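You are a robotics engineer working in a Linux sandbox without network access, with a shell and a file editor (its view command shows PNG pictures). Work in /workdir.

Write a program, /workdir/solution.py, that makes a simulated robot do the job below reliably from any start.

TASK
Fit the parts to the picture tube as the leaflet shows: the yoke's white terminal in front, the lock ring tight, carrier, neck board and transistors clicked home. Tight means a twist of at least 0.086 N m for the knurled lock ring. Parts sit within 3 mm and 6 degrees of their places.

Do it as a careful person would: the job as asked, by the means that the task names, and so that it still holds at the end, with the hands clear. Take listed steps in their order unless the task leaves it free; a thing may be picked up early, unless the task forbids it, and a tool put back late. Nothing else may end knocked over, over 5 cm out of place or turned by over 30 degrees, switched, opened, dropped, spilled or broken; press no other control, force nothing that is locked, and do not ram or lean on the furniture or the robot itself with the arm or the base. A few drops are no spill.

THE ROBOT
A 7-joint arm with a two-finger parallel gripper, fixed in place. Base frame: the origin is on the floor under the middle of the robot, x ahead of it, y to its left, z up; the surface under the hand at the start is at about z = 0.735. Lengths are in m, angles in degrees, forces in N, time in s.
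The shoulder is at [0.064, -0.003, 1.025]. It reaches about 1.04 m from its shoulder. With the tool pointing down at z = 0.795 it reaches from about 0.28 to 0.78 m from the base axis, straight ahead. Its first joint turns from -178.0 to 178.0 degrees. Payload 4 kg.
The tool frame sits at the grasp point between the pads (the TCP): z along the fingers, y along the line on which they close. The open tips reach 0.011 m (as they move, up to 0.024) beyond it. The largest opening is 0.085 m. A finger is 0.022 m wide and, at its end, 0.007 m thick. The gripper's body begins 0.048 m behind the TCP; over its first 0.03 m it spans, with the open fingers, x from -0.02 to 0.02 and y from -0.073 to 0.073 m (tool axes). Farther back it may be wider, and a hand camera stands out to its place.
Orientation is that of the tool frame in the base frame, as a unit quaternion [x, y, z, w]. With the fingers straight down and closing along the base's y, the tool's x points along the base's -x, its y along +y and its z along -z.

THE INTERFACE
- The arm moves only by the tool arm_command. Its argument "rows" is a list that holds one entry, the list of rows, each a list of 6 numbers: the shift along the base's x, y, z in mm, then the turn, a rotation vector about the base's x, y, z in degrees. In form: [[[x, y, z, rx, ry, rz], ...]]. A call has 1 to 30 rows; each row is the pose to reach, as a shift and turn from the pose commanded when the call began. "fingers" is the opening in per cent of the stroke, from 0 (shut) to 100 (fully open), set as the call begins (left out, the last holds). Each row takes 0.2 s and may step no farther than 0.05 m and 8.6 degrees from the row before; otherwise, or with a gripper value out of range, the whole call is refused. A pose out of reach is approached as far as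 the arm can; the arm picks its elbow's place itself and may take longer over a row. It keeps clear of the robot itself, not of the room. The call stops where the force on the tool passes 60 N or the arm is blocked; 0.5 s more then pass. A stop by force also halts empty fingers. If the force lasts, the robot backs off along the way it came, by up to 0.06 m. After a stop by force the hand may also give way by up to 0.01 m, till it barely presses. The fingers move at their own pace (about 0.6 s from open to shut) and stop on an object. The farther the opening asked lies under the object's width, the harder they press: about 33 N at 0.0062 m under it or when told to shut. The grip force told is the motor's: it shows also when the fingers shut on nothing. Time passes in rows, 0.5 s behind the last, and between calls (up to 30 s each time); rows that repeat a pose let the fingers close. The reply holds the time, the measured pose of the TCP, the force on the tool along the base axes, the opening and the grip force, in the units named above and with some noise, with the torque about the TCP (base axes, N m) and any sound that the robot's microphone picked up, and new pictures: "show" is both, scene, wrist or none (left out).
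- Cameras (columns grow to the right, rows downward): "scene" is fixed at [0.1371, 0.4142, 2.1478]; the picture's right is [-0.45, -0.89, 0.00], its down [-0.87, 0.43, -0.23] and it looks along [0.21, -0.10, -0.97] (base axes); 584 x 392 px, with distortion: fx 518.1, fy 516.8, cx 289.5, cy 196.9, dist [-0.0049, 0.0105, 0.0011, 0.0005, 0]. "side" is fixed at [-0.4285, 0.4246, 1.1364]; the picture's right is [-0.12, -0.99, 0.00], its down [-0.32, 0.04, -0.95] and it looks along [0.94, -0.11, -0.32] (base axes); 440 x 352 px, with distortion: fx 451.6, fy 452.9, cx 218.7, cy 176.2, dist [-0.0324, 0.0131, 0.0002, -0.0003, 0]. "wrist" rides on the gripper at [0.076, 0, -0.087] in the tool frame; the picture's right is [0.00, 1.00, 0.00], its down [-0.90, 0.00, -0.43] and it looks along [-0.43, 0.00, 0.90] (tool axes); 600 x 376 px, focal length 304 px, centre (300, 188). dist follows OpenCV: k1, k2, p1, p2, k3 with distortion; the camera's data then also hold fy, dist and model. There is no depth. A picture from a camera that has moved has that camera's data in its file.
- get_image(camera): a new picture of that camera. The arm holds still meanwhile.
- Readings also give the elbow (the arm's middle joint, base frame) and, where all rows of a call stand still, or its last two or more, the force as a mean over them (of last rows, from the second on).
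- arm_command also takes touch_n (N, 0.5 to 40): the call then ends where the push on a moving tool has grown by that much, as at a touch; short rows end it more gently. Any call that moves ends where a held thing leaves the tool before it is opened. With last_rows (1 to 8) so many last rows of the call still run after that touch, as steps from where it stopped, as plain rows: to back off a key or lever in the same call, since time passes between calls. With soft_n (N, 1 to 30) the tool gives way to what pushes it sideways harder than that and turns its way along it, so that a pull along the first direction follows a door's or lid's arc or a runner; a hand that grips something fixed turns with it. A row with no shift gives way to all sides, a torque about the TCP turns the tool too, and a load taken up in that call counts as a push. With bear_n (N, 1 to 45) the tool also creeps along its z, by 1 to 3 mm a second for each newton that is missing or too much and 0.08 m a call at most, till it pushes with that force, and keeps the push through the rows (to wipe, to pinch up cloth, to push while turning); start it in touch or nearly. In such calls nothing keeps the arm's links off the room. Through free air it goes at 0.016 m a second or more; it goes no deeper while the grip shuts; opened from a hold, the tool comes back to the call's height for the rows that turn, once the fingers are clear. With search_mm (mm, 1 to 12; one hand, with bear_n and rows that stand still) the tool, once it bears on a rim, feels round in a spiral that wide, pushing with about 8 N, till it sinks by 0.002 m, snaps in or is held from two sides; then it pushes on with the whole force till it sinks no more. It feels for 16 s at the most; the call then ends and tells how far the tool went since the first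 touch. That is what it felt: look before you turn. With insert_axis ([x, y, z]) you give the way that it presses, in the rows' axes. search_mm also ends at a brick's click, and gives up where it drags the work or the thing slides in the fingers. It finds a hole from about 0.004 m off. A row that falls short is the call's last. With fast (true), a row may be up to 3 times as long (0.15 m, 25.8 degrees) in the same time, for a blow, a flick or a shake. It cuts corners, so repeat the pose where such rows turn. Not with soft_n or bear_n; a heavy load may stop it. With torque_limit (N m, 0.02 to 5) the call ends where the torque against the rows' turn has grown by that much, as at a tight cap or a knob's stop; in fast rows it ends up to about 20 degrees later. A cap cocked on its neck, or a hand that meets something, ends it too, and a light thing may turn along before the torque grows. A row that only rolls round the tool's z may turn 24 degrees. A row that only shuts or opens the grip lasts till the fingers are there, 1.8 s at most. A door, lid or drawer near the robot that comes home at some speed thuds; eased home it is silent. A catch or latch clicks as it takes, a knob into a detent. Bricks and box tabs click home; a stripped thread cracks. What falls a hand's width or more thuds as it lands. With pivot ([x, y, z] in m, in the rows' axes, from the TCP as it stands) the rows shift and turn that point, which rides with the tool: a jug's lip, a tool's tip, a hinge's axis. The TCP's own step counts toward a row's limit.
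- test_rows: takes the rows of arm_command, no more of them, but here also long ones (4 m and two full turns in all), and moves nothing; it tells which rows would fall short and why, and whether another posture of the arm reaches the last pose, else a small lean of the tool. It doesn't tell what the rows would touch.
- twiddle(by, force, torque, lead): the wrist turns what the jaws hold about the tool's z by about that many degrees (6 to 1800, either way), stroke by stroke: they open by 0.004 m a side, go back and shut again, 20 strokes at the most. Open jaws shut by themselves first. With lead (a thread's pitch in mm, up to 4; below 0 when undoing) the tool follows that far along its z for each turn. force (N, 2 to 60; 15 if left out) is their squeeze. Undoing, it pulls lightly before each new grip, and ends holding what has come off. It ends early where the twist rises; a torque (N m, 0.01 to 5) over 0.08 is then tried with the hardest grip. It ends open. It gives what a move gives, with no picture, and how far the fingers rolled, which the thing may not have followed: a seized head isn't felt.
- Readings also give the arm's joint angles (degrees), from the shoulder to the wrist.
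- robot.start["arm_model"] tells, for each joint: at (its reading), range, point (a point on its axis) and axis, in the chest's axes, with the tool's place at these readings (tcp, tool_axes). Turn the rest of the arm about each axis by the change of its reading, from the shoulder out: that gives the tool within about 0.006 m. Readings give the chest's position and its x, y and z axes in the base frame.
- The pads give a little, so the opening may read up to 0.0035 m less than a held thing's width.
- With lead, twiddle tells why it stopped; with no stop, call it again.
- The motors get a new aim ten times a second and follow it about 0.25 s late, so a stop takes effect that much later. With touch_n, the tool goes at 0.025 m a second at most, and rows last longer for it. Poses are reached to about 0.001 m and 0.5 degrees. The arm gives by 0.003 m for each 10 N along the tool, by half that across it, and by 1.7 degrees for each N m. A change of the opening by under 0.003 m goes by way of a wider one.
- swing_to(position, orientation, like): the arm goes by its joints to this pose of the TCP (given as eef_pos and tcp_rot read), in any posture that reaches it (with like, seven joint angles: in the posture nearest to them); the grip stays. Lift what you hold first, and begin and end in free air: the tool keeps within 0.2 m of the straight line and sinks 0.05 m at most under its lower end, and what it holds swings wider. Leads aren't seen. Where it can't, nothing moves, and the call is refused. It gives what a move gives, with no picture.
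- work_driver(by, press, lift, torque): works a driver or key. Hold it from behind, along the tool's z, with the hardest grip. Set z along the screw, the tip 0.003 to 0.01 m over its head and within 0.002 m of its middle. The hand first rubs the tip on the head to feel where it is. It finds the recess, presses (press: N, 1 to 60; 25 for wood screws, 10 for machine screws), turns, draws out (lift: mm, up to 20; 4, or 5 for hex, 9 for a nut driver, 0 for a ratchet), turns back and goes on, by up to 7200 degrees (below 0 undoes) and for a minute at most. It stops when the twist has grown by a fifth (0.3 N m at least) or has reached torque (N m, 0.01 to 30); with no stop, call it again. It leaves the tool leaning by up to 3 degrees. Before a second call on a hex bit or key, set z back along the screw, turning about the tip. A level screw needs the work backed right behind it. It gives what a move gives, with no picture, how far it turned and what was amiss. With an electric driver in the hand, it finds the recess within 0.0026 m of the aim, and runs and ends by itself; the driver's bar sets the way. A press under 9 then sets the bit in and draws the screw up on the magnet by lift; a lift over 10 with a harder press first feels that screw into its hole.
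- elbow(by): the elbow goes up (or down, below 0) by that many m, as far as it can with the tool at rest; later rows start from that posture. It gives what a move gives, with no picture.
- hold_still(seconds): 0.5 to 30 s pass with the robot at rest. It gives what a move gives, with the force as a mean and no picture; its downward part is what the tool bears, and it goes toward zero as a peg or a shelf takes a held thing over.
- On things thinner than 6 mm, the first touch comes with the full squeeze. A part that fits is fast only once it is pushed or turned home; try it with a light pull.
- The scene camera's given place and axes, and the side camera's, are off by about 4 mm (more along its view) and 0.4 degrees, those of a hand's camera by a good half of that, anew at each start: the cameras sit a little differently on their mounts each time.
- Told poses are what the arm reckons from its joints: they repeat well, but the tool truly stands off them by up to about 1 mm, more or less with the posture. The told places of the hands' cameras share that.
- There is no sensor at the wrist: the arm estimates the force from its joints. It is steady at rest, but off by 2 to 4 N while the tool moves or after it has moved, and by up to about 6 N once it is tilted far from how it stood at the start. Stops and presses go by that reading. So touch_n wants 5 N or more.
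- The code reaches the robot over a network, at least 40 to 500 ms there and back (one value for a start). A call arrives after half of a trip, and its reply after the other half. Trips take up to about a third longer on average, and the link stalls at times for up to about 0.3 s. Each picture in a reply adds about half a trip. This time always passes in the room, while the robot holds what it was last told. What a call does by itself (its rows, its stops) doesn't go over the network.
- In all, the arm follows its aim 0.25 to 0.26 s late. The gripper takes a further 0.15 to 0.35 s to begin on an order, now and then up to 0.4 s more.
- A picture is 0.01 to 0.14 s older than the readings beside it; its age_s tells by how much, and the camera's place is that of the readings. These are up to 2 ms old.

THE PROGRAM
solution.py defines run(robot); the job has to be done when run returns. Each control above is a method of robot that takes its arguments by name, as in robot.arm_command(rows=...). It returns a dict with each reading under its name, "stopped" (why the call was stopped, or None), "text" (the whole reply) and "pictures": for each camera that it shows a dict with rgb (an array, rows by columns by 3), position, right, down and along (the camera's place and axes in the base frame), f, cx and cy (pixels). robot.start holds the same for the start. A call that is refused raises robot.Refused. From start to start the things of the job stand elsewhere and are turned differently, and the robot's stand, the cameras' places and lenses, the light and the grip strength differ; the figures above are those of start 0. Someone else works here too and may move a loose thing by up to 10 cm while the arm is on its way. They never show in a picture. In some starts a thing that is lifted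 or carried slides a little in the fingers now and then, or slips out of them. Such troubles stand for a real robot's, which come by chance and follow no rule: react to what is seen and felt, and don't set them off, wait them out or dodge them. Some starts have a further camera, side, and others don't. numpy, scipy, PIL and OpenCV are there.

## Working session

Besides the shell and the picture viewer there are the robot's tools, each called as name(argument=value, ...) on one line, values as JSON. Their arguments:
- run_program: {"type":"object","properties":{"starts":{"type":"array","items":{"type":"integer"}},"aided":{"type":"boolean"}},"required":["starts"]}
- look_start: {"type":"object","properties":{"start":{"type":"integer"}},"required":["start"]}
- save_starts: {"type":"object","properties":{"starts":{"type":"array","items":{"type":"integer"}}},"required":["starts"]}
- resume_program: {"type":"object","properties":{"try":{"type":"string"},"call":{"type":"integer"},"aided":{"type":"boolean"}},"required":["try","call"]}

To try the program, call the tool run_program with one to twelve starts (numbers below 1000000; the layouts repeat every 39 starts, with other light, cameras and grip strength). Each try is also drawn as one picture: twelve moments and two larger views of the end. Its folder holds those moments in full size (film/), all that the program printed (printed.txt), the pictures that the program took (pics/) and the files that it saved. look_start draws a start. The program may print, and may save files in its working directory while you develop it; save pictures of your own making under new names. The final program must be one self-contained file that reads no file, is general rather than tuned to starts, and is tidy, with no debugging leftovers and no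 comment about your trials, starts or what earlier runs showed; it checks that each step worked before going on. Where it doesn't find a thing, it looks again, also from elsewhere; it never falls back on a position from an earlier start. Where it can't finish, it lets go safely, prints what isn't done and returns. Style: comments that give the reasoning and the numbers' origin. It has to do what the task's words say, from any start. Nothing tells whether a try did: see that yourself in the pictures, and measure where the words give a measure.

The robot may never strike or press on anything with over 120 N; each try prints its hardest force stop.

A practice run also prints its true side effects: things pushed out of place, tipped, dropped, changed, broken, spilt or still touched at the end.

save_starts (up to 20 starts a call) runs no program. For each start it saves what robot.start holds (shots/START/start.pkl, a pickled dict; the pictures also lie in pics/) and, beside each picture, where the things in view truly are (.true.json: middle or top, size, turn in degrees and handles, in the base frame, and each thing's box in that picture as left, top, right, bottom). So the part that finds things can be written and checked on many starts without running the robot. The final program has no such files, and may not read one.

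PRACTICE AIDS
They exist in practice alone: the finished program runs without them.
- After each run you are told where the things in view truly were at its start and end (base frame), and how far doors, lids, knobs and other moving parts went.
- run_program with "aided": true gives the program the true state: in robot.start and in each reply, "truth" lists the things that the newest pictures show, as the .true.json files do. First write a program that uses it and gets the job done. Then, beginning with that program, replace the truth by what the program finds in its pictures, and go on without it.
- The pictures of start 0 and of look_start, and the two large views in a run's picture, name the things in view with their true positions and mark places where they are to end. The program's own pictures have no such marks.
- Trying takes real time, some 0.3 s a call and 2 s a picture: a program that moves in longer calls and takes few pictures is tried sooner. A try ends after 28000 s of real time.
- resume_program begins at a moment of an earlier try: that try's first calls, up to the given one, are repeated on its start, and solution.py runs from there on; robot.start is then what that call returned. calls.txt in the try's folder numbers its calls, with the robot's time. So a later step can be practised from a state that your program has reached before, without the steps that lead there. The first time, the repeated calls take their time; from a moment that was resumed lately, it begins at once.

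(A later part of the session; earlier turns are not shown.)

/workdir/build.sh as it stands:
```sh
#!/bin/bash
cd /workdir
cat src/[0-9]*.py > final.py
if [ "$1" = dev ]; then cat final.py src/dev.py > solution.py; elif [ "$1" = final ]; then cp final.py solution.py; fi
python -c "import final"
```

```bash
cd /workdir; sed -n 251,660p src/50_job.py
```

```text
        slid, worth = best_fit([view], shape, scan([view], shape, seeds, shifts, 1, others)[:3], part.spread(2, 2, 5, 8), others)
        # One view tells little about depth, least of a small part, so a slide or a nod must fit clearly better.
        if worth > score + 3.5 / shape.size:
            place, score = slid, worth
        if part.marked and mark_of(view, shape, place, others)[1].sum() > 7:
            place, _ = best_turn([view], part, place, 30, others)
        if score > LIKELY:
            self.held = inv(view.tool) @ place
        return score > LIKELY

    def on_tube(self, part, views, least):
        """The part's place on its seat or stuck above it; None if it is not there."""
        shape, seat, others = part.shape, self.seat(part), self.scenery()
        place, score = best_fit(views, shape, [seat], part.spread(0.5, 0.5, 1, 3), others)
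        seeds = [seat @ spin(yaw) for yaw in (steps(24, 6) if part.angular else [0])]
        starts = scan(views[-1:], shape, seeds, grid([0], [0], np.arange(0, self.entry(part) - part.seat[2] + 2)), 1, others)
        stuck, worth = best_fit(views, shape, starts[:2], part.spread(1, 2, 5, 8), others)
        if worth > score + 0.1:
            place, score = stuck, worth
        return self.find_mark(part, place, views) if score > least else None

    def inspect(self, part, lift=0, least=LIKELY):
        """Looks at the part on the tube and notes its place there, if any; tells whether it is this far over its seat."""
        height, views = max(NECK_TOP, part.seat[2] + part.shape.high[2]) + 36, []
        self.places.pop(part, None)
        # The first look is at the lug or tab head on, or past the neck at the terminal; a second settles any doubt.
        for heading in (0, 60) if part.shape in (YOKE, CLAMP) else (90, 30):
            views.append(self.look_from(self.over(*part.seat[:2], height, heading), opening=70))
            self.track(views[-1], [(part.shape, raised(self.seat(part), lift))])
            if (place := self.on_tube(part, views, least)) is None:
                self.strays.add(part)
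                return False
            goal = raised(self.seat(part), lift)
            off = inv(goal) @ place
            # The task allows 3 and 6 degrees; the rest is left for the picture's own error.
            level = norm(off[:3, 3]) < 2.2 and tilt_of(off) < 4
            self.places[part] = goal @ spin(yaw_of(off)) if level else place
            if level and abs(wrap(yaw_of(off), part.period or 1)) < 4.5:
                return True
        return False

    # ---- planning

    def landing(self, part, held, width, target, period):
        """The tool's pose from which a part so held is left on a target; None if the hand has no room there.

        The part can be left in any turn of its period.  Where the palm would meet the neck or the fingertips
        the ring below, it is let go a little early and slides the rest.
        """
        aloft = target[2, 3] > 800
        way_down = self.entry(part) + 12 - target[2, 3] if aloft else 50
        tools = sorted((target @ spin(turn) @ inv(held) for turn in range(0, 360, period or 15)), key=lambda tool: abs(split(tool)[1]))
        tools = [tool for tool in tools if reachable(tool) and reachable(raised(tool, way_down))]
        tools = tools[:3] if aloft else tools  # round the neck there is the same room on all sides
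        fingers = pose((0, held[1, 3], 0))  # they are wherever the part is, up to 2 off the hand's middle
        for drop, tool in product(np.arange(0, 0.5 if part.clicks else 12, 0.5), tools):
            if self.clear(raised(tool @ fingers, drop), [width], part):
                return raised(tool, drop)
        return None

    def plan(self, part, place):
        """The best way to grip the part at this place; None if there is none."""
        best, threaded = None, self.threaded(part, place)
        for cost, cover, grip, lean, tips, aside in ways_to_hold(part):
            if best and cost + LEAN_COST * abs(lean) >= best.cost:
                break
            held = inv(hold(grip, lean, tips, aside))
            tool = place @ inv(held)
            # Fingers that do not close on the level push the part along before they have it.
            cost += (LEAN_COST * max(abs(lean), lean_of(tool)) + 40 * abs(tool[2, 1])
                     + norm(turn_of(tool @ inv(self.arm.aim))) / 15 + sum(30 * alike(tool, bad) for bad in self.shunned))
            if (not best or cost < best.cost) and not pinches(part, held, grip) \
                    and reachable(tool) and reachable(raised(tool, 20)) \
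                    and self.clear(tool, [grip.width, grip.width + SPARE], part):
                # A grip that will not do on the tube costs a second one.  The hand can undo 45 of the fingers'
                # slant to the part's axis as it sets the part down; the rest has to come about by toppling.
                slant = lean_of(inv(held))
                direct = (slant < 21 or part.angular) and (threaded or self.landing(
                    part, held, grip.width, self.rest(part), part.period) is not None)
                cost += 0 if direct else 40 + max(slant - 45, 0) * 1.2
                if not best or cost < best.cost:
                    best = Plan(cost, tool, grip.width, cover, direct)
        return best

    def room(self, part, spots):
        """How far spots on the mat are from all else that stands there."""
        return np.min([shape.gap(moved(inv(place), spots)) for shape, place, _ in self.obstacles(part)
                       if shape not in (MAT_SHAPE, TABLE)], 0)

    def drawbacks(self, part, spots):
        """How badly spots suit a loose part: it wants 80 of room all round and 50 of mat, 400 to 580 from the shoulder."""
        far = np.abs(norm((spots - SHOULDER)[:, :2], axis=1) - 490)
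        return np.maximum([2 * (80 - self.room(part, spots)), 2 * (brink(self.mat, spots) + 50), far - 90], 0).sum(0)

    def resting_places(self, part):
        """Where to leave the held part, best first, with the period of each place."""
        if part in self.homes:
            yield self.homes[part], part.period
        spots = moved(self.mat, grid(steps(380, 20), steps(140, 20), [MAT]))
        spots = spots[np.argsort(self.drawbacks(part, spots) + norm(spots - self.arm.aim[:3, 3], axis=1) / 20)]
        wrist = moved(inv(self.held), (0.1, 0, -HAND))

        def tipped(spot, turn, tilt):
            """The part on a spot, tipped so as to raise the wrist, which is this far round from the far side."""
            attitude = spin(bearing(spot) + turn) @ pose(turn=(0, -tilt, 0)) @ spin(-np.degrees(np.arctan2(*wrist[1::-1])))
            return pose(spot - [*moved(attitude, part.shape.middle)[:2], part.shape.foot(attitude)]) @ attitude

        if part.stands:  # failing upright, as near to it as the hand allows: let go there, it rights itself
            yield from ((pose(spot), 0) for spot in spots[:10])
            yield from ((tipped(spot, turn, tilt), 360)
                        for tilt, spot, turn in product(range(10, 140, 5), spots[:9:3], (180, 135, -135, 90, -90)))
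            return
        # It has to lie with its top to where a leaning hand can take it for the tube.
        for spot, turn in product(spots[:40:4], (70, -70, 0, 110, -110)):
            if (plan := self.plan(part, tipped(spot, turn, 90))) and plan.direct:
                yield from ((tipped(spot, turn, tilt), 360) for tilt in (90, 75, 105, 60, 120))

    # ---- handling

    def hover(self, part, place, tool):
        """A pose above a grip, square to its closing axis, with the fingertips over all that stands round."""
        top = self.entry(part) + 30 if self.threaded(part, place) else 802
        up = unit(np.array([0, 0, 1]) - tool[2, 1] * tool[:3, 1])
        return pose(up * max(20, (top - moved(tool, (0, 0, 24))[2]) / up[2])) @ tool

    def close_in(self, part, place):
        """Goes over a place and looks again till the plan holds; None if the part is not there."""
        views, last = [], None  # last is the plan that the newest view was taken for
        for _ in range(6):
            self.note(part, place)
            plan = self.plan(part, place)
            if plan and (self.threaded(part, place) or last and last.width == plan.width and alike(last.tool, plan.tool)):
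                return plan
            if plan and (views or lean_of(plan.tool) < 21):
                tool, opening, last = self.hover(part, place, plan.tool), plan.width + SPARE, plan
            elif not views:  # a tilt seen from afar is too unsure to lean the hand for
                tool, opening = self.overlook(moved(place, part.shape.middle), 0), 85
            elif place[2, 3] < 800 and merit(views, part.shape, place, self.scenery()) > 0.35:
                self.drag(part, place)
                raise Setback("there is no room to grip it")
            else:
                break
            views.append(self.look_from(within_reach(tool), opening=opening))
            if (place := self.look_at(part, place, views)) is None:
                break
        del self.places[part]
        return None

    def drag(self, part, place):
        """Draws a part toward the open, with the shut fingertips in its bore or bearing on it."""
        arm, middle, options = self.arm, moved(place, part.shape.middle), []
        for way in range(0, 360, 15):
            path = grid(np.arange(0, 150, 5), [0], [0]) @ (self.tube @ spin(way))[:3, :3].T
            spots = (middle + path) * [1, 1, 0] + [0, 0, MAT]
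            # The way must be no narrower than where the part lies, and the shorter the better.
            room = self.room(part, spots)
            costs = self.drawbacks(part, spots) + np.arange(len(path)) * 3 \
                + 10 * np.cumsum(np.maximum(min(room[0], part.shape.size / 2) - room, 0))
            options += [(cost, path[:k + 1]) for k, cost in enumerate(costs) if k > 5]
        path = min(options, key=lambda option: option[0])[1]
        tools = [within_reach(join(middle, (0, 0, 0), roll)) @ pose((0, 0, -fingertip(0))) for roll in (0, 45, -45, 90, -90)]
        for rise, tool in product(range(0, 30, 3), tools):
            if all(self.clear(raised(pose(shift) @ tool, rise), [0], part) for shift in path[::-3]):
                self.travel(raised(tool, 60), opening=0)
                arm.settle(raised(tool, 60))
                arm.feel((0, 0, BENCH - middle[2] - 60), 6)
                # The arm gives by 1.5 for a push of 5 N.
                arm.send([pose(shift - [0, 0, 1.5]) @ arm.aim for shift in path], touch_n=15)
                self.places[part] = pose((arm.tool - tool)[:3, 3] * [1, 1, 0]) @ place
                return arm.move(raised(arm.tool, 40), step=10)

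    def fetch(self, part):
        arm = self.arm
        plan = next(filter(None, (self.close_in(part, place) for place in self.leads(part))), None)
        if not plan:
            raise Setback("it was not found")
        tool, self.width, place = plan.tool, plan.width, self.places.pop(part)
        above = self.hover(part, place, tool)
        if not reachable(above):
            above = raised(tool, 20)
        self.travel(above, opening=self.width + SPARE)
        arm.settle(above)
        # A ring that lies flat is only caught with the fingertips bearing on the ground; 2.3 lower makes that 4 N.
        touched = arm.feel((tool - above)[:3, 3] - [0, 0, 2.3 * (plan.cover < 3)], 8)
        if not touched or arm.tool[2, 3] < tool[2, 3] + 2:
            arm.set_fingers(0)
        # The pads give by up to 3.5.  Fingers that met something on their way down are still open.
        if not -5.5 < arm.opening - self.width < 2.5:
            self.shunned.append(tool)
            self.release(part)
            raise Setback("the fingers did not close on it")
        # The pads centre the part between them, so only the tool's other two misses stay in the grip.
        self.held = self.gripped = inv(tool @ pose(moved(inv(tool), arm.tool[:3, 3]) * [1, 0, 1])) @ place
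        if not self.threaded(part, place):
            arm.move(raised(arm.aim, 20), step=5)

    def release(self, part):
        """Opens the fingers and draws them up.  Between two transistors there is only room for a crack."""
        arm = self.arm
        cramped = self.held is not None and part.angular and not self.clear(raised(arm.tool, 3), [self.width + SPARE], part)
        arm.set_fingers(self.width + (1.5 if cramped else SPARE - 2))
        self.held = None
        arm.move(raised(arm.aim, 20), step=10)

    def set_down(self, part):
        """Leaves the held part where it can be gripped anew."""
        arm = self.arm
        for target, period in self.resting_places(part):
            if (tool := self.landing(part, self.held, self.width, raised(target, 0.5), period)) is None:
                continue
            self.in_hand(self.look_from(raised(tool, 50)), part)
            if (tool := self.landing(part, self.held, self.width, raised(target, 0.5), period)) is None:
                continue
            self.travel(raised(tool, 50))
            arm.settle(raised(tool, 50))
            arm.feel((0, 0, -51.5), 8)
            left = arm.tool @ self.held
            self.places[part] = raised(left, target[2, 3] - left[2, 3])
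            return self.release(part)
        # Nothing suits this grip, so the part is laid down as it hangs.
        self.travel(join(target[:3, 3] + [0, 0, 110], (0, 0, 0), 0))
        arm.feel((0, 0, -110), 8)
        self.release(part)

    def line_up(self, part):
        """Brings the held part over its seat; gives the pose to go down to, or None if this grip will not do."""
        arm, settled = self.arm, False
        for look in range(4):
            tool = self.landing(part, self.held, self.width, self.rest(part), part.period)
            if tool is None:
                return None
            if self.threaded(part, arm.tool @ self.held):
                above = raised(tool, arm.aim[2, 3] - tool[2, 3])
            elif lean_of(inv(self.held)) > 27 and not part.angular:
                return None  # the camera would see too little of it to thread it on
            else:
                # 12 over the entry leaves room for the part to have slid down in the fingers.
                above = raised(tool, self.entry(part) + 12 - (tool @ self.held)[2, 3])
            settled = look and norm((above - arm.tool)[:3, 3]) < 2 and norm(turn_of(above @ inv(arm.tool))) < 3
            self.travel(above, look=not settled)
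            if settled or look == 3:
                arm.settle(above)
                return tool
            view = arm.view()
            if not self.in_hand(view, part):
                return None
            self.track(view, [(part.shape, view.tool @ self.held)])

    def push_home(self, part, tool, search):
        """Lowers the held part till the tool is at this pose; tells whether it got there, with a click if one is due."""
        arm, clicks = self.arm, self.arm.clicks

        def held_up():
            return arm.clicks == clicks and arm.tool[2, 3] > tool[2, 3] + 2.5

        # A click takes up to 10 N, for which the arm gives by 3.
        stuck = arm.feel((0, 0, tool[2, 3] - arm.tool[2, 3] - 4 * part.clicks), 10) and held_up()
        if arm.opening < self.width - 7:
            raise Setback("it slipped out")
        if stuck and search:
            arm.send([arm.aim] * 3, bear_n=12, search_mm=4, insert_axis=[0, 0, -1])
            arm.aim, stuck = arm.tool.copy(), held_up()
        if stuck or not part.clicks:
            return not stuck
        if arm.clicks == clicks:
            arm.feel((0, 0, -7), 20)
        if arm.clicks > clicks and arm.aim[2, 3] > tool[2, 3] - 3:  # the click can stop the push 2 short of home
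            arm.feel((0, 0, tool[2, 3] - arm.aim[2, 3] - 4), 15)
        return arm.clicks > clicks

    def deliver(self, part):
        """Takes the held part to its seat and lets go of it there."""
        arm = self.arm
        for attempt in range(4):
            tool = self.line_up(part)
            if tool is None:
                break
            if self.push_home(part, tool, search=attempt or part.clicks):
                if part.marked:
                    self.square_up(part)
                return self.release(part)
            arm.move(raised(arm.tool, 8), step=4)
        if self.threaded(part, arm.tool @ self.held):
            arm.feel((0, 0, self.entry(part) + 12 - (arm.tool @ self.held)[2, 3]), 10)
        self.set_down(part)
        raise Setback("it needs a new grip")

    def square_up(self, part):
        """Turns the held part about the neck, if it has turned in the fingers on its way down."""
        view = self.arm.view()
        self.in_hand(view, part)
        seat = self.seat(part)
        off = wrap(yaw_of(inv(seat) @ view.tool @ self.held), part.period)
        goal = seat @ spin(-off) @ inv(seat) @ self.arm.aim
        if abs(off) > 1.5 and reachable(goal):
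            self.arm.move(goal)

    def descend(self, tool, by):
        """Brings the open fingers straight down round a part on the neck."""
        self.travel(raised(tool, by), opening=self.width + SPARE)
        self.arm.settle(raised(tool, by))
        self.arm.feel((0, 0, -by), 8)

    def screw(self, part, way):
        """Works the lock ring down (1) or up (-1); tells whether it came tight at the end of its thread.

        Tight is 0.2 N m, twice what is asked, in the first degrees of a stroke.  The hand drifts off the ring in
        a long twiddle, so for each half turn (1 mm of thread) it is set back to where joint 7 has room for one.
        """
        arm, height, self.width = self.arm, self.places[part][2, 3] - part.seat[2], 42
        seated = join(self.seat(part)[:3, 3] + [0, 0, 4 + fingertip(self.width)], (0, 0, 0), 90 * way)
        self.descend(raised(seated, height), 35)
        for _ in range(12):
            tool = raised(seated, np.clip(height, 0, part.thread))
            arm.move(tool)
            arm.settle(tool)
            turned, stopped = arm.twist(180 * way, 0.2 if way > 0 else 0.5)
            height -= way * turned / 180
            # A stroke ends with the fingers open round the ring, unless they missed it or it has come off.
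            on_ring, fast = arm.opening > self.width + 6, stopped and turned < 15
            if fast or not on_ring or height > part.thread + 0.5:
                break
        self.release(part)
        arm.move(raised(arm.aim, 60))
        return on_ring and fast and height < 1.5

    def tighten(self, part):
        """Screws the lock ring home; tells whether it is tight there.  If not, it is run back up for a new start."""
        for _ in range(3):
            self.inspect(part, part.thread)
            if part not in self.places or self.places[part][2, 3] > self.rest(part)[2, 3] + 2.5:
                return False
            tight = self.screw(part, 1)
            if self.inspect(part) and tight:
                return True
            if part in self.places:
                self.screw(part, -1)
        return False

    def straighten(self, ring, twin):
        """A magnet ring that lands askew on another may have knocked that askew too; then both are turned as one."""
        arm, seat = self.arm, self.seat(ring)
        views = [self.look_from(self.over(0, 0, NECK_TOP + 36, heading), opening=70) for heading in (0, 45, 90)]
        place, _ = best_turn(views, ring, seat, 30, [*self.scenery()[:-1], (twin.shape, self.places[twin])])
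        if abs(yaw_of(inv(seat) @ place)) > 3:
            self.width, back = 42, seat @ inv(place)
            self.descend(place @ hold(Grip(90, self.width, pose(), 0), 0, 0.8, 0), 50)
            arm.set_fingers(0)
            arm.move(back @ arm.aim)
            self.release(twin)
            self.places[twin] = back @ self.places[twin]

    def recover(self, part):
        """Frees the hand after a setback, unless it still holds the part; tells whether the part fell into place."""
        arm, on_twin = self.arm, self.fitted and self.fitted[-1].shape is part.shape
        if self.held is not None and arm.opening < self.width - 7:
            self.held = None
            self.release(part)
        if on_twin and part in self.places and self.threaded(part, self.places[part]):
            self.straighten(self.fitted[-1], part)
        if self.held is not None or part in self.places or norm((arm.tool - self.seat(part))[:2, 3]) > 60:
            return False
        # On the tube a ring can't be told from its twin, and what is bare there can score up to 0.3 for other parts.
        if on_twin:
            self.take_stock(self.look_down(MAT_SPOTS + TUBE_SPOTS))
        return part not in self.places and self.inspect(part, part.thread, 0.3) and not (part.clicks or part.thread)

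    def install(self, part):
        """Fits a part and sees that it sits right; after a setback it finds out where the part is and goes on."""
        for attempt in range(10):
            try:
                if attempt and self.recover(part):
                    break
                if self.held is None:
                    self.fetch(part)
                self.deliver(part)
                if self.tighten(part) if part.thread else self.inspect(part):
                    break
                raise Setback("it does not sit right")
            except Setback as setback:
                print(f"{part.name}: {setback}")
                self.strays.add(part)
        else:
            raise Setback("ten attempts failed")
        del self.places[part]
        self.fitted.append(part)

    def leave(self):
        """Puts down whatever is held and takes the hand well above the tube and toward the robot."""
        if self.held is not None:
            self.set_down(self.parts[len(self.fitted)])
        if self.tube is not None:
            self.travel(self.over(0, -130, 1060))


def run(robot):
    job = Job(robot)
    try:
        job.begin()
        for part in job.parts:
            job.install(part)
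    except Setback as setback:
        print(f"Stopped: {setback}. Not done:", ", ".join(part.name for part in job.parts[len(job.fitted):]))
    try:
        job.leave()
    except Setback as setback:
        print(f"The hand is not clear: {setback}")
```

```bash
cd /workdir; cp -r src src_bak_0750; ./build.sh dev; cat evcen0.py; cat lg.sh; (time ./py evcen0.py) 2>&1 | tail -40
```

```text
from dv import *
import sys
from multiprocessing import Pool
runs={}
for d in sorted(glob.glob('runs/01[3-9]_*')+glob.glob('runs/02[46]_*')+glob.glob('runs/03*')):
    runs[int(d.split('start')[1])]=d[5:]
def one(run):
    try: V=rec3(run)
    except Exception as e: return f'{run} skip'
    truth,mat,tube=pickle.load(open(f'runs/{run}/rec.pkl','rb'))[:3]
    over=[v for v in V[:9] if v.tag=='look_down'][:3]
    if len(over)<3 or not truth: return f'{run} skip {[v.tag for v in V[:9]]}'
    j=Job.__new__(Job); j.parts=leaflet(); j.tube,j.mat=over[0].tube,mat; j.leaflet=find_leaflet(V[:8],mat)
    j.places={}; j.homes={}; j.strays=set(); j.fitted=[]; t=time.process_time()
    j.take_stock(over); bad=[]
    for p,pl in j.places.items():
        T=[t for t in truth if all(w in t['name'] for w in p.name.split()) and (p.name!='yoke' or 'clamp' not in t['name'])]
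        if T:
            d=min(norm(moved(pl,p.shape.middle)-moved(V[0].fix,np.array(t['centre'])*1000)) for t in T)
            if d>6: bad.append((p.name,round(d)))
    miss=[p.name for p in j.parts if p not in j.places]
    return f'{run} {time.process_time()-t:.0f}s'+(f' MISSING {miss} BAD {bad}\n' if miss or bad else '')
if __name__=='__main__':
    print('; '.join(Pool(2).map(one,[r for k,r in runs.items() if len(sys.argv)<2 or str(k) in sys.argv[1:]],1)))
#!/bin/bash
# condensed log: only what is unusual
for d in "$@"; do echo "### $d"; python - $d <<'P'
import sys,re
L=open(f'/workdir/runs/{sys.argv[1]}/log.txt').read().split('\n'); cur=''
for l in L:
    l=re.sub(r'\s+',' ',l).replace('truetilt','T').replace('[ ','[').replace('stopped in row','row').replace('the force on the tool changed by as much as was ask','touch').strip()
    if '==' in l: cur=l; continue
    odd='!!!!' in l or 'False' in l or 'STOP' in l and 'twist' not in l or 'thud' in l or 'out of reach' in l or 'survey' in l and '[]' not in l or 'first touch' in l or 'None' in l
    m=re.search(r'ERR\[([^\]]*)\] y(\S+)',l)
    if m:
        e=[abs(float(x)) for x in m[1].split()]
        odd|=max(e[:2])>2.1 or e[2]>1.7 or abs(float(m[2]))>2.6
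    m=re.search(r'change \[([^\]]*)\] y(\S+) t(\S+)',l)
    if m: odd|=max(abs(float(x)) for x in m[1].split())>2.4 or abs(float(m[2]))>4 or float(m[3])>4
    m=re.search(r'lean (\d+)',l)
    if m: odd|=int(m[1])>14
    if odd:
        if cur: print(cur); cur=''
        print('  ',l[:150])
print('  end',L[-2][:30])
P
done
017_start10 skip ['begin', 'begin', 'begin', 'begin', 'begin', 'survey', 'survey', 'survey', 'look_at']; 031_start11 14s; 031_start13 14s; 013_start19 skip; 013_start23 skip; 031_start27 14s; 013_start29 skip; 016_start32 skip ['begin', 'begin', 'begin', 'begin', 'begin', 'survey', 'survey', 'survey', 'approach']; 013_start36 skip; 013_start4 skip; 031_start5 15s; 016_start15 skip ['begin', 'begin', 'begin', 'begin', 'begin', 'survey', 'survey', 'survey', 'approach']; 031_start0 14s; 017_start25 skip ['begin', 'begin', 'begin', 'begin', 'begin', 'survey', 'survey', 'survey', 'look_at']; 024_start43 24s MISSING [] BAD [('clamp', 7)]
; 026_start45 14s; 018_start55 skip ['begin', 'begin', 'begin', 'begin', 'begin', 'survey', 'survey', 'survey', 'look_at']; 024_start58 23s MISSING [] BAD [('clamp', 6)]
; 024_start62 21s; 024_start67 17s; 019_start69 15s; 018_start72 skip ['begin', 'begin', 'begin', 'begin', 'begin', 'survey', 'survey', 'survey', 'look_at']; 018_start73 skip ['begin', 'begin', 'begin', 'begin', 'begin', 'survey', 'survey', 'survey', 'look_at']; 024_start74 12s; 024_start75 16s; 018_start77 skip ['begin', 'begin', 'begin', 'begin', 'begin', 'survey', 'survey', 'survey', 'look_at']; 026_start49 16s MISSING [] BAD [('clamp', 9)]
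; 026_start84 15s MISSING [] BAD [('clamp', 9)]
; 026_start88 15s; 026_start90 15s; 026_start95 15s; 030_start100 21s; 030_start101 14s; 030_start104 20s; 030_start107 20s MISSING [] BAD [('clamp', 12)]
; 030_start109 15s; 030_start114 12s; 031_start2 13s; 031_start20 13s; 031_start8 14s; 032_start117 15s; 032_start121 14s; 032_start124 16s; 032_start136 15s; 033_start118 22s; 033_start119 16s; 034_start120 15s; 034_start126 22s

real	5m24.770s
user	9m37.948s
sys	0m10.313s
```

```bash
cd /workdir; grep -n "^DROP=\|^EXER=" solution.py; wc -l solution.py; ls runs | tail -3
```

```text
1683:DROP={}; FRAC=(0.1,0.95); SEED=0  # DROPS
1684:EXER=[]; FIT=[]
1835 solution.py
033_start119
034_start120
034_start126
```

run_program(starts=[157,160,163,171,175,179,185,190], aided=true)

```text
start 157: the program ran to its end; ended at 809 s after 302 calls; force stops 0; side effects: none; picture: runs/035_start157/film.png
truly, at the start (base frame, m): picture tube middle [0.456, 0.322, 0.848], turned -45.0 degrees; deflection yoke middle [0.531, 0.135, 0.769], turned -80.0 degrees; yoke clamp middle [0.651, 0.22, 0.751], turned -132.0 degrees; black magnet ring middle [0.261, 0.565, 0.765], turned -45.0 degrees; black magnet ring middle [0.247, 0.452, 0.765], turned -45.0 degrees; white spacer ring middle [0.148, 0.551, 0.765], turned -45.0 degrees; red magnet ring middle [0.36, 0.467, 0.765], turned -45.0 degrees; red magnet ring middle [0.197, 0.501, 0.765], turned -45.0 degrees; white spacer ring middle [0.311, 0.516, 0.765], turned -45.0 degrees; blue magnet ring middle [0.297, 0.403, 0.765], turned -45.0 degrees; blue magnet ring middle [0.211, 0.615, 0.765], turned -45.0 degrees; ring carrier middle [0.604, 0.091, 0.767], turned -45.0 degrees; knurled lock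 ring middle [0.678, 0.165, 0.751], turned -45.0 degrees; neck board middle [0.747, 0.097, 0.757], turned -45.0 degrees; red gun transistor middle [0.693, 0.042, 0.765], turned -45.0 degrees; green gun transistor middle [0.639, -0.012, 0.765], turned -45.0 degrees
truly, at the end (base frame, m): picture tube middle [0.456, 0.322, 0.848], turned -45.0 degrees; deflection yoke middle [0.457, 0.322, 0.861], turned -45.0 degrees; yoke clamp middle [0.459, 0.32, 0.889], turned -45.0 degrees; black magnet ring middle [0.456, 0.323, 0.9], turned -45.0 degrees; black magnet ring middle [0.456, 0.322, 0.903], turned -45.0 degrees; white spacer ring middle [0.456, 0.322, 0.906], turned -45.0 degrees; red magnet ring middle [0.456, 0.322, 0.909], turned -45.0 degrees; red magnet ring middle [0.456, 0.322, 0.912], turned -45.0 degrees; white spacer ring middle [0.456, 0.322, 0.915], turned -45.0 degrees; blue magnet ring middle [0.456, 0.323, 0.918], turned -43.0 degrees; blue magnet ring middle [0.456, 0.322, 0.921], turned -45.0 degrees; ring carrier middle [0.456, 0.322, 0.915], turned 45.0 degrees; knurled lock ring middle [0.456, 0.322, 0.927], turned -57.0 degrees; neck board middle [0.456, 0.322, 0.953], turned -45.0 degrees; red gun transistor middle [0.437, 0.333, 0.968], turned -45.0 degrees; green gun transistor middle [0.452, 0.318, 0.968], turned 135.0 degrees

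start 160: the program ran to its end; ended at 969 s after 307 calls; force stops 0; side effects: none; picture: runs/035_start160/film.png
truly, at the start (base frame, m): picture tube middle [0.408, 0.451, 0.848], turned -45.0 degrees; deflection yoke middle [0.482, 0.263, 0.769], turned -80.0 degrees; yoke clamp middle [0.693, 0.118, 0.748], turned -179.0 degrees; black magnet ring middle [0.213, 0.694, 0.765], turned -45.0 degrees; black magnet ring middle [0.199, 0.581, 0.765], turned -45.0 degrees; white spacer ring middle [0.1, 0.68, 0.765], turned -45.0 degrees; red magnet ring middle [0.312, 0.596, 0.765], turned -45.0 degrees; red magnet ring middle [0.15, 0.631, 0.765], turned -45.0 degrees; white spacer ring middle [0.263, 0.645, 0.765], turned -45.0 degrees; blue magnet ring middle [0.249, 0.532, 0.765], turned -45.0 degrees; blue magnet ring middle [0.164, 0.744, 0.765], turned -45.0 degrees; ring carrier middle [0.555, 0.219, 0.767], turned -45.0 degrees; knurled lock ring middle [0.605, 0.293, 0.751], turned 134.0 degrees; neck board middle [0.685, 0.234, 0.757], turned 92.0 degrees; red gun transistor middle [0.643, 0.17, 0.765], turned -45.0 degrees; green gun transistor middle [0.59, 0.116, 0.765], turned -45.0 degrees
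truly, at the end (base frame, m): picture tube middle [0.408, 0.451, 0.848], turned -45.0 degrees; deflection yoke middle [0.408, 0.451, 0.861], turned -45.0 degrees; yoke clamp middle [0.411, 0.448, 0.889], turned -45.0 degrees; black magnet ring middle [0.408, 0.451, 0.9], turned -45.0 degrees; black magnet ring middle [0.408, 0.451, 0.903], turned -45.0 degrees; white spacer ring middle [0.408, 0.451, 0.906], turned -45.0 degrees; red magnet ring middle [0.408, 0.451, 0.912], turned -45.0 degrees; red magnet ring middle [0.408, 0.451, 0.909], turned -45.0 degrees; white spacer ring middle [0.407, 0.451, 0.915], turned -44.0 degrees; blue magnet ring middle [0.408, 0.451, 0.921], turned -45.0 degrees; blue magnet ring middle [0.408, 0.45, 0.918], turned -44.0 degrees; ring carrier middle [0.408, 0.451, 0.915], turned 45.0 degrees; knurled lock ring middle [0.408, 0.451, 0.927], turned 123.0 degrees; neck board middle [0.408, 0.451, 0.953], turned -45.0 degrees; red gun transistor middle [0.388, 0.462, 0.968], turned 136.0 degrees; green gun transistor middle [0.403, 0.447, 0.968], turned -44.0 degrees

start 163: the program ran to its end; ended at 941 s after 316 calls; force stops 0; side effects: none; picture: runs/035_start163/film.png
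truly, at the start (base frame, m): picture tube middle [0.514, 0.415, 0.848], turned -45.0 degrees; deflection yoke middle [0.588, 0.228, 0.769], turned -80.0 degrees; yoke clamp middle [0.682, 0.29, 0.751], turned 88.0 degrees; black magnet ring middle [0.319, 0.659, 0.765], turned -45.0 degrees; black magnet ring middle [0.305, 0.546, 0.765], turned -45.0 degrees; white spacer ring middle [0.206, 0.645, 0.765], turned -45.0 degrees; red magnet ring middle [0.418, 0.56, 0.765], turned -45.0 degrees; red magnet ring middle [0.256, 0.595, 0.765], turned -45.0 degrees; white spacer ring middle [0.369, 0.61, 0.765], turned -45.0 degrees; blue magnet ring middle [0.355, 0.497, 0.765], turned -45.0 degrees; blue magnet ring middle [0.27, 0.709, 0.765], turned -45.0 degrees; ring carrier middle [0.661, 0.183, 0.767], turned -45.0 degrees; knurled lock ring middle [0.735, 0.258, 0.751], turned -45.0 degrees; neck board middle [0.807, 0.217, 0.757], turned 102.0 degrees; red gun transistor middle [0.749, 0.135, 0.765], turned -45.0 degrees; green gun transistor middle [0.696, 0.081, 0.765], turned -45.0 degrees
truly, at the end (base frame, m): picture tube middle [0.514, 0.415, 0.848], turned -45.0 degrees; deflection yoke middle [0.514, 0.416, 0.861], turned -45.0 degrees; yoke clamp middle [0.516, 0.412, 0.889], turned -46.0 degrees; black magnet ring middle [0.514, 0.415, 0.9], turned -45.0 degrees; black magnet ring middle [0.513, 0.415, 0.903], turned -43.0 degrees; white spacer ring middle [0.514, 0.415, 0.906], turned -45.0 degrees; red magnet ring middle [0.514, 0.415, 0.912], turned -45.0 degrees; red magnet ring middle [0.514, 0.416, 0.909], turned -45.0 degrees; white spacer ring middle [0.514, 0.415, 0.915], turned -45.0 degrees; blue magnet ring middle [0.514, 0.415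, 0.921], turned -45.0 degrees; blue magnet ring middle [0.514, 0.416, 0.918], turned -45.0 degrees; ring carrier middle [0.514, 0.415, 0.915], turned 45.0 degrees; knurled lock ring middle [0.514, 0.415, 0.927], turned -57.0 degrees; neck board middle [0.514, 0.415, 0.953], turned -45.0 degrees; red gun transistor middle [0.494, 0.426, 0.968], turned -45.0 degrees; green gun transistor middle [0.51, 0.411, 0.968], turned 135.0 degrees
neck board: it needs a new grip

start 171: the program ran to its end; ended at 907 s after 305 calls; force stops 0; side effects: none; picture: runs/035_start171/film.png
truly, at the start (base frame, m): picture tube middle [0.531, 0.391, 0.848], turned -45.0 degrees; deflection yoke middle [0.604, 0.204, 0.769], turned -80.0 degrees; yoke clamp middle [0.914, 0.08, 0.74], turned 49.0 degrees; black magnet ring middle [0.338, 0.637, 0.765], turned -45.0 degrees; black magnet ring middle [0.323, 0.523, 0.765], turned -45.0 degrees; white spacer ring middle [0.224, 0.623, 0.765], turned -45.0 degrees; red magnet ring middle [0.436, 0.537, 0.765], turned -45.0 degrees; red magnet ring middle [0.274, 0.573, 0.765], turned -45.0 degrees; white spacer ring middle [0.387, 0.587, 0.765], turned -45.0 degrees; blue magnet ring middle [0.372, 0.474, 0.765], turned -45.0 degrees; blue magnet ring middle [0.288, 0.686, 0.765], turned -45.0 degrees; ring carrier middle [0.676, 0.159, 0.767], turned -45.0 degrees; knurled lock ring middle [0.777, 0.232, 0.751], turned -178.0 degrees; neck board middle [0.819, 0.163, 0.757], turned -45.0 degrees; red gun transistor middle [0.764, 0.109, 0.765], turned -45.0 degrees; green gun transistor middle [0.71, 0.056, 0.765], turned -45.0 degrees
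truly, at the end (base frame, m): picture tube middle [0.531, 0.391, 0.848], turned -45.0 degrees; deflection yoke middle [0.531, 0.391, 0.861], turned -46.0 degrees; yoke clamp middle [0.534, 0.388, 0.889], turned -46.0 degrees; black magnet ring middle [0.53, 0.392, 0.9], turned -46.0 degrees; black magnet ring middle [0.53, 0.392, 0.903], turned -46.0 degrees; white spacer ring middle [0.531, 0.392, 0.906], turned 45.0 degrees; red magnet ring middle [0.531, 0.392, 0.912], turned -46.0 degrees; red magnet ring middle [0.531, 0.392, 0.909], turned -46.0 degrees; white spacer ring middle [0.531, 0.392, 0.915], turned -46.0 degrees; blue magnet ring middle [0.531, 0.392, 0.921], turned -46.0 degrees; blue magnet ring middle [0.531, 0.391, 0.918], turned -46.0 degrees; ring carrier middle [0.531, 0.391, 0.915], turned 44.0 degrees; knurled lock ring middle [0.531, 0.391, 0.927], turned 171.0 degrees; neck board middle [0.531, 0.391, 0.953], turned -45.0 degrees; red gun transistor middle [0.511, 0.403, 0.968], turned -45.0 degrees; green gun transistor middle [0.527, 0.387, 0.968], turned 134.0 degrees
clamp: it needs a new grip

start 175: the program ran to its end; ended at 869 s after 314 calls; force stops 0; side effects: none; picture: runs/035_start175/film.png
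truly, at the start (base frame, m): picture tube middle [0.543, 0.383, 0.848], turned -45.0 degrees; deflection yoke middle [0.618, 0.195, 0.769], turned -80.0 degrees; yoke clamp middle [0.882, 0.204, 0.751], turned -180.0 degrees; black magnet ring middle [0.348, 0.626, 0.765], turned -45.0 degrees; black magnet ring middle [0.334, 0.513, 0.765], turned -45.0 degrees; white spacer ring middle [0.235, 0.612, 0.765], turned -45.0 degrees; red magnet ring middle [0.447, 0.527, 0.765], turned -45.0 degrees; red magnet ring middle [0.285, 0.562, 0.765], turned -45.0 degrees; white spacer ring middle [0.398, 0.577, 0.765], turned -45.0 degrees; blue magnet ring middle [0.384, 0.464, 0.765], turned -45.0 degrees; blue magnet ring middle [0.299, 0.676, 0.765], turned -45.0 degrees; ring carrier middle [0.691, 0.151, 0.767], turned -45.0 degrees; knurled lock ring middle [0.765, 0.225, 0.751], turned -45.0 degrees; neck board middle [0.834, 0.157, 0.757], turned -45.0 degrees; red gun transistor middle [0.779, 0.102, 0.765], turned -45.0 degrees; green gun transistor middle [0.726, 0.049, 0.765], turned -45.0 degrees
truly, at the end (base frame, m): picture tube middle [0.543, 0.383, 0.848], turned -45.0 degrees; deflection yoke middle [0.543, 0.383, 0.861], turned -45.0 degrees; yoke clamp middle [0.546, 0.38, 0.889], turned -46.0 degrees; black magnet ring middle [0.544, 0.383, 0.9], turned -45.0 degrees; black magnet ring middle [0.544, 0.383, 0.903], turned -45.0 degrees; white spacer ring middle [0.543, 0.382, 0.906], turned -45.0 degrees; red magnet ring middle [0.543, 0.383, 0.912], turned -45.0 degrees; red magnet ring middle [0.544, 0.382, 0.909], turned -45.0 degrees; white spacer ring middle [0.543, 0.382, 0.915], turned -45.0 degrees; blue magnet ring middle [0.544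, 0.382, 0.921], turned -45.0 degrees; blue magnet ring middle [0.544, 0.383, 0.918], turned -45.0 degrees; ring carrier middle [0.543, 0.383, 0.915], turned 45.0 degrees; knurled lock ring middle [0.543, 0.383, 0.927], turned -27.0 degrees; neck board middle [0.543, 0.383, 0.953], turned -45.0 degrees; red gun transistor middle [0.524, 0.394, 0.968], turned -46.0 degrees; green gun transistor middle [0.539, 0.378, 0.968], turned 135.0 degrees
clamp: it needs a new grip

start 179: the program ran to its end; ended at 849 s after 298 calls; force stops 0; side effects: none; picture: runs/035_start179/film.png
truly, at the start (base frame, m): picture tube middle [0.507, -0.07, 0.848], turned -90.0 degrees; deflection yoke middle [0.427, -0.255, 0.769], turned -125.0 degrees; yoke clamp middle [0.641, -0.34, 0.751], turned 40.0 degrees; black magnet ring middle [0.542, 0.24, 0.765], turned -90.0 degrees; black magnet ring middle [0.452, 0.17, 0.765], turned -90.0 degrees; white spacer ring middle [0.452, 0.31, 0.765], turned -90.0 degrees; red magnet ring middle [0.542, 0.1, 0.765], turned -90.0 degrees; red magnet ring middle [0.452, 0.24, 0.765], turned -90.0 degrees; white spacer ring middle [0.542, 0.17, 0.765], turned -90.0 degrees; blue magnet ring middle [0.452, 0.1, 0.765], turned -90.0 degrees; blue magnet ring middle [0.542, 0.31, 0.765], turned -90.0 degrees; ring carrier middle [0.447, -0.338, 0.767], turned -90.0 degrees; knurled lock ring middle [0.552, -0.338, 0.751], turned -90.0 degrees; neck board middle [0.565, -0.437, 0.757], turned -79.0 degrees; red gun transistor middle [0.475, -0.435, 0.765], turned -90.0 degrees; green gun transistor middle [0.399, -0.435, 0.765], turned -90.0 degrees
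truly, at the end (base frame, m): picture tube middle [0.507, -0.07, 0.848], turned -90.0 degrees; deflection yoke middle [0.508, -0.07, 0.861], turned -90.0 degrees; yoke clamp middle [0.507, -0.073, 0.889], turned -91.0 degrees; black magnet ring middle [0.507, -0.07, 0.9], turned -90.0 degrees; black magnet ring middle [0.507, -0.07, 0.903], turned -90.0 degrees; white spacer ring middle [0.507, -0.07, 0.906], turned -105.0 degrees; red magnet ring middle [0.507, -0.07, 0.912], turned -90.0 degrees; red magnet ring middle [0.507, -0.07, 0.909], turned -90.0 degrees; white spacer ring middle [0.507, -0.07, 0.915], turned -105.0 degrees; blue magnet ring middle [0.507, -0.07, 0.921], turned -90.0 degrees; blue magnet ring middle [0.507, -0.07, 0.918], turned -90.0 degrees; ring carrier middle [0.507, -0.07, 0.915], turned -15.0 degrees; knurled lock ring middle [0.507, -0.07, 0.927], turned -116.0 degrees; neck board middle [0.507, -0.07, 0.953], turned -90.0 degrees; red gun transistor middle [0.501, -0.048, 0.97], turned -91.0 degrees; green gun transistor middle [0.501, -0.07, 0.968], turned 89.0 degrees

start 185: the program ran to its end; ended at 891 s after 316 calls; force stops 0; side effects: none; picture: runs/035_start185/film.png
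truly, at the start (base frame, m): picture tube middle [0.372, 0.415, 0.848], turned -45.0 degrees; deflection yoke middle [0.447, 0.228, 0.769], turned -80.0 degrees; yoke clamp middle [0.742, 0.128, 0.74], turned 167.0 degrees; black magnet ring middle [0.178, 0.659, 0.765], turned -45.0 degrees; black magnet ring middle [0.164, 0.546, 0.765], turned -45.0 degrees; white spacer ring middle [0.065, 0.645, 0.765], turned -45.0 degrees; red magnet ring middle [0.277, 0.56, 0.765], turned -45.0 degrees; red magnet ring middle [0.114, 0.595, 0.765], turned -45.0 degrees; white spacer ring middle [0.227, 0.61, 0.765], turned -45.0 degrees; blue magnet ring middle [0.213, 0.496, 0.765], turned -45.0 degrees; blue magnet ring middle [0.128, 0.709, 0.765], turned -45.0 degrees; ring carrier middle [0.52, 0.183, 0.767], turned -45.0 degrees; knurled lock ring middle [0.594, 0.258, 0.751], turned -45.0 degrees; neck board middle [0.662, 0.189, 0.757], turned -45.0 degrees; red gun transistor middle [0.608, 0.135, 0.765], turned -45.0 degrees; green gun transistor middle [0.554, 0.081, 0.765], turned -45.0 degrees
truly, at the end (base frame, m): picture tube middle [0.373, 0.415, 0.848], turned -45.0 degrees; deflection yoke middle [0.373, 0.416, 0.861], turned -45.0 degrees; yoke clamp middle [0.376, 0.413, 0.889], turned -46.0 degrees; black magnet ring middle [0.373, 0.415, 0.9], turned -46.0 degrees; black magnet ring middle [0.373, 0.416, 0.903], turned -45.0 degrees; white spacer ring middle [0.373, 0.416, 0.915], turned -30.0 degrees; red magnet ring middle [0.373, 0.416, 0.909], turned -45.0 degrees; white spacer ring middle [0.372, 0.415, 0.906], turned -48.0 degrees; blue magnet ring middle [0.373, 0.416, 0.921], turned -47.0 degrees; blue magnet ring middle [0.373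, 0.415, 0.918], turned -45.0 degrees; ring carrier middle [0.373, 0.415, 0.915], turned 60.0 degrees; knurled lock ring middle [0.373, 0.415, 0.927], turned -50.0 degrees; neck board middle [0.373, 0.415, 0.953], turned -45.0 degrees; red gun transistor middle [0.353, 0.427, 0.97], turned 135.0 degrees; green gun transistor middle [0.368, 0.411, 0.968], turned -45.0 degrees; blue gun transistor middle [0.384, 0.396, 0.968], turned 135.0 degrees

start 190: the program ran to its end; ended at 876 s after 291 calls; force stops 0; side effects: none; picture: runs/035_start190/film.png
truly, at the start (base frame, m): picture tube middle [0.479, 0.309, 0.848], turned -45.0 degrees; deflection yoke middle [0.553, 0.122, 0.769], turned -80.0 degrees; yoke clamp middle [0.759, -0.033, 0.746], turned -93.0 degrees; black magnet ring middle [0.284, 0.553, 0.765], turned -45.0 degrees; black magnet ring middle [0.27, 0.44, 0.765], turned -45.0 degrees; white spacer ring middle [0.171, 0.539, 0.765], turned -45.0 degrees; red magnet ring middle [0.383, 0.454, 0.765], turned -45.0 degrees; red magnet ring middle [0.22, 0.489, 0.765], turned -45.0 degrees; white spacer ring middle [0.334, 0.504, 0.765], turned -45.0 degrees; blue magnet ring middle [0.319, 0.39, 0.765], turned -45.0 degrees; blue magnet ring middle [0.235, 0.603, 0.765], turned -45.0 degrees; ring carrier middle [0.626, 0.077, 0.767], turned -45.0 degrees; knurled lock ring middle [0.702, 0.166, 0.751], turned 15.0 degrees; neck board middle [0.769, 0.083, 0.757], turned -45.0 degrees; red gun transistor middle [0.714, 0.029, 0.765], turned -45.0 degrees; green gun transistor middle [0.66, -0.025, 0.765], turned -45.0 degrees
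truly, at the end (base frame, m): picture tube middle [0.479, 0.309, 0.848], turned -45.0 degrees; deflection yoke middle [0.479, 0.31, 0.861], turned -45.0 degrees; yoke clamp middle [0.482, 0.307, 0.889], turned -46.0 degrees; black magnet ring middle [0.479, 0.309, 0.9], turned -45.0 degrees; black magnet ring middle [0.479, 0.309, 0.903], turned -45.0 degrees; white spacer ring middle [0.479, 0.31, 0.906], turned 30.0 degrees; red magnet ring middle [0.479, 0.309, 0.912], turned -45.0 degrees; red magnet ring middle [0.479, 0.309, 0.909], turned -45.0 degrees; white spacer ring middle [0.479, 0.309, 0.915], turned -60.0 degrees; blue magnet ring middle [0.479, 0.309, 0.921], turned -45.0 degrees; blue magnet ring middle [0.479, 0.31, 0.918], turned -45.0 degrees; ring carrier middle [0.479, 0.309, 0.915], turned -135.0 degrees; knurled lock ring middle [0.479, 0.309, 0.927], turned -12.0 degrees; neck board middle [0.479, 0.309, 0.953], turned -45.0 degrees; red gun transistor middle [0.459, 0.32, 0.968], turned -45.0 degrees; green gun transistor middle [0.475, 0.305, 0.968], turned 135.0 degrees
```

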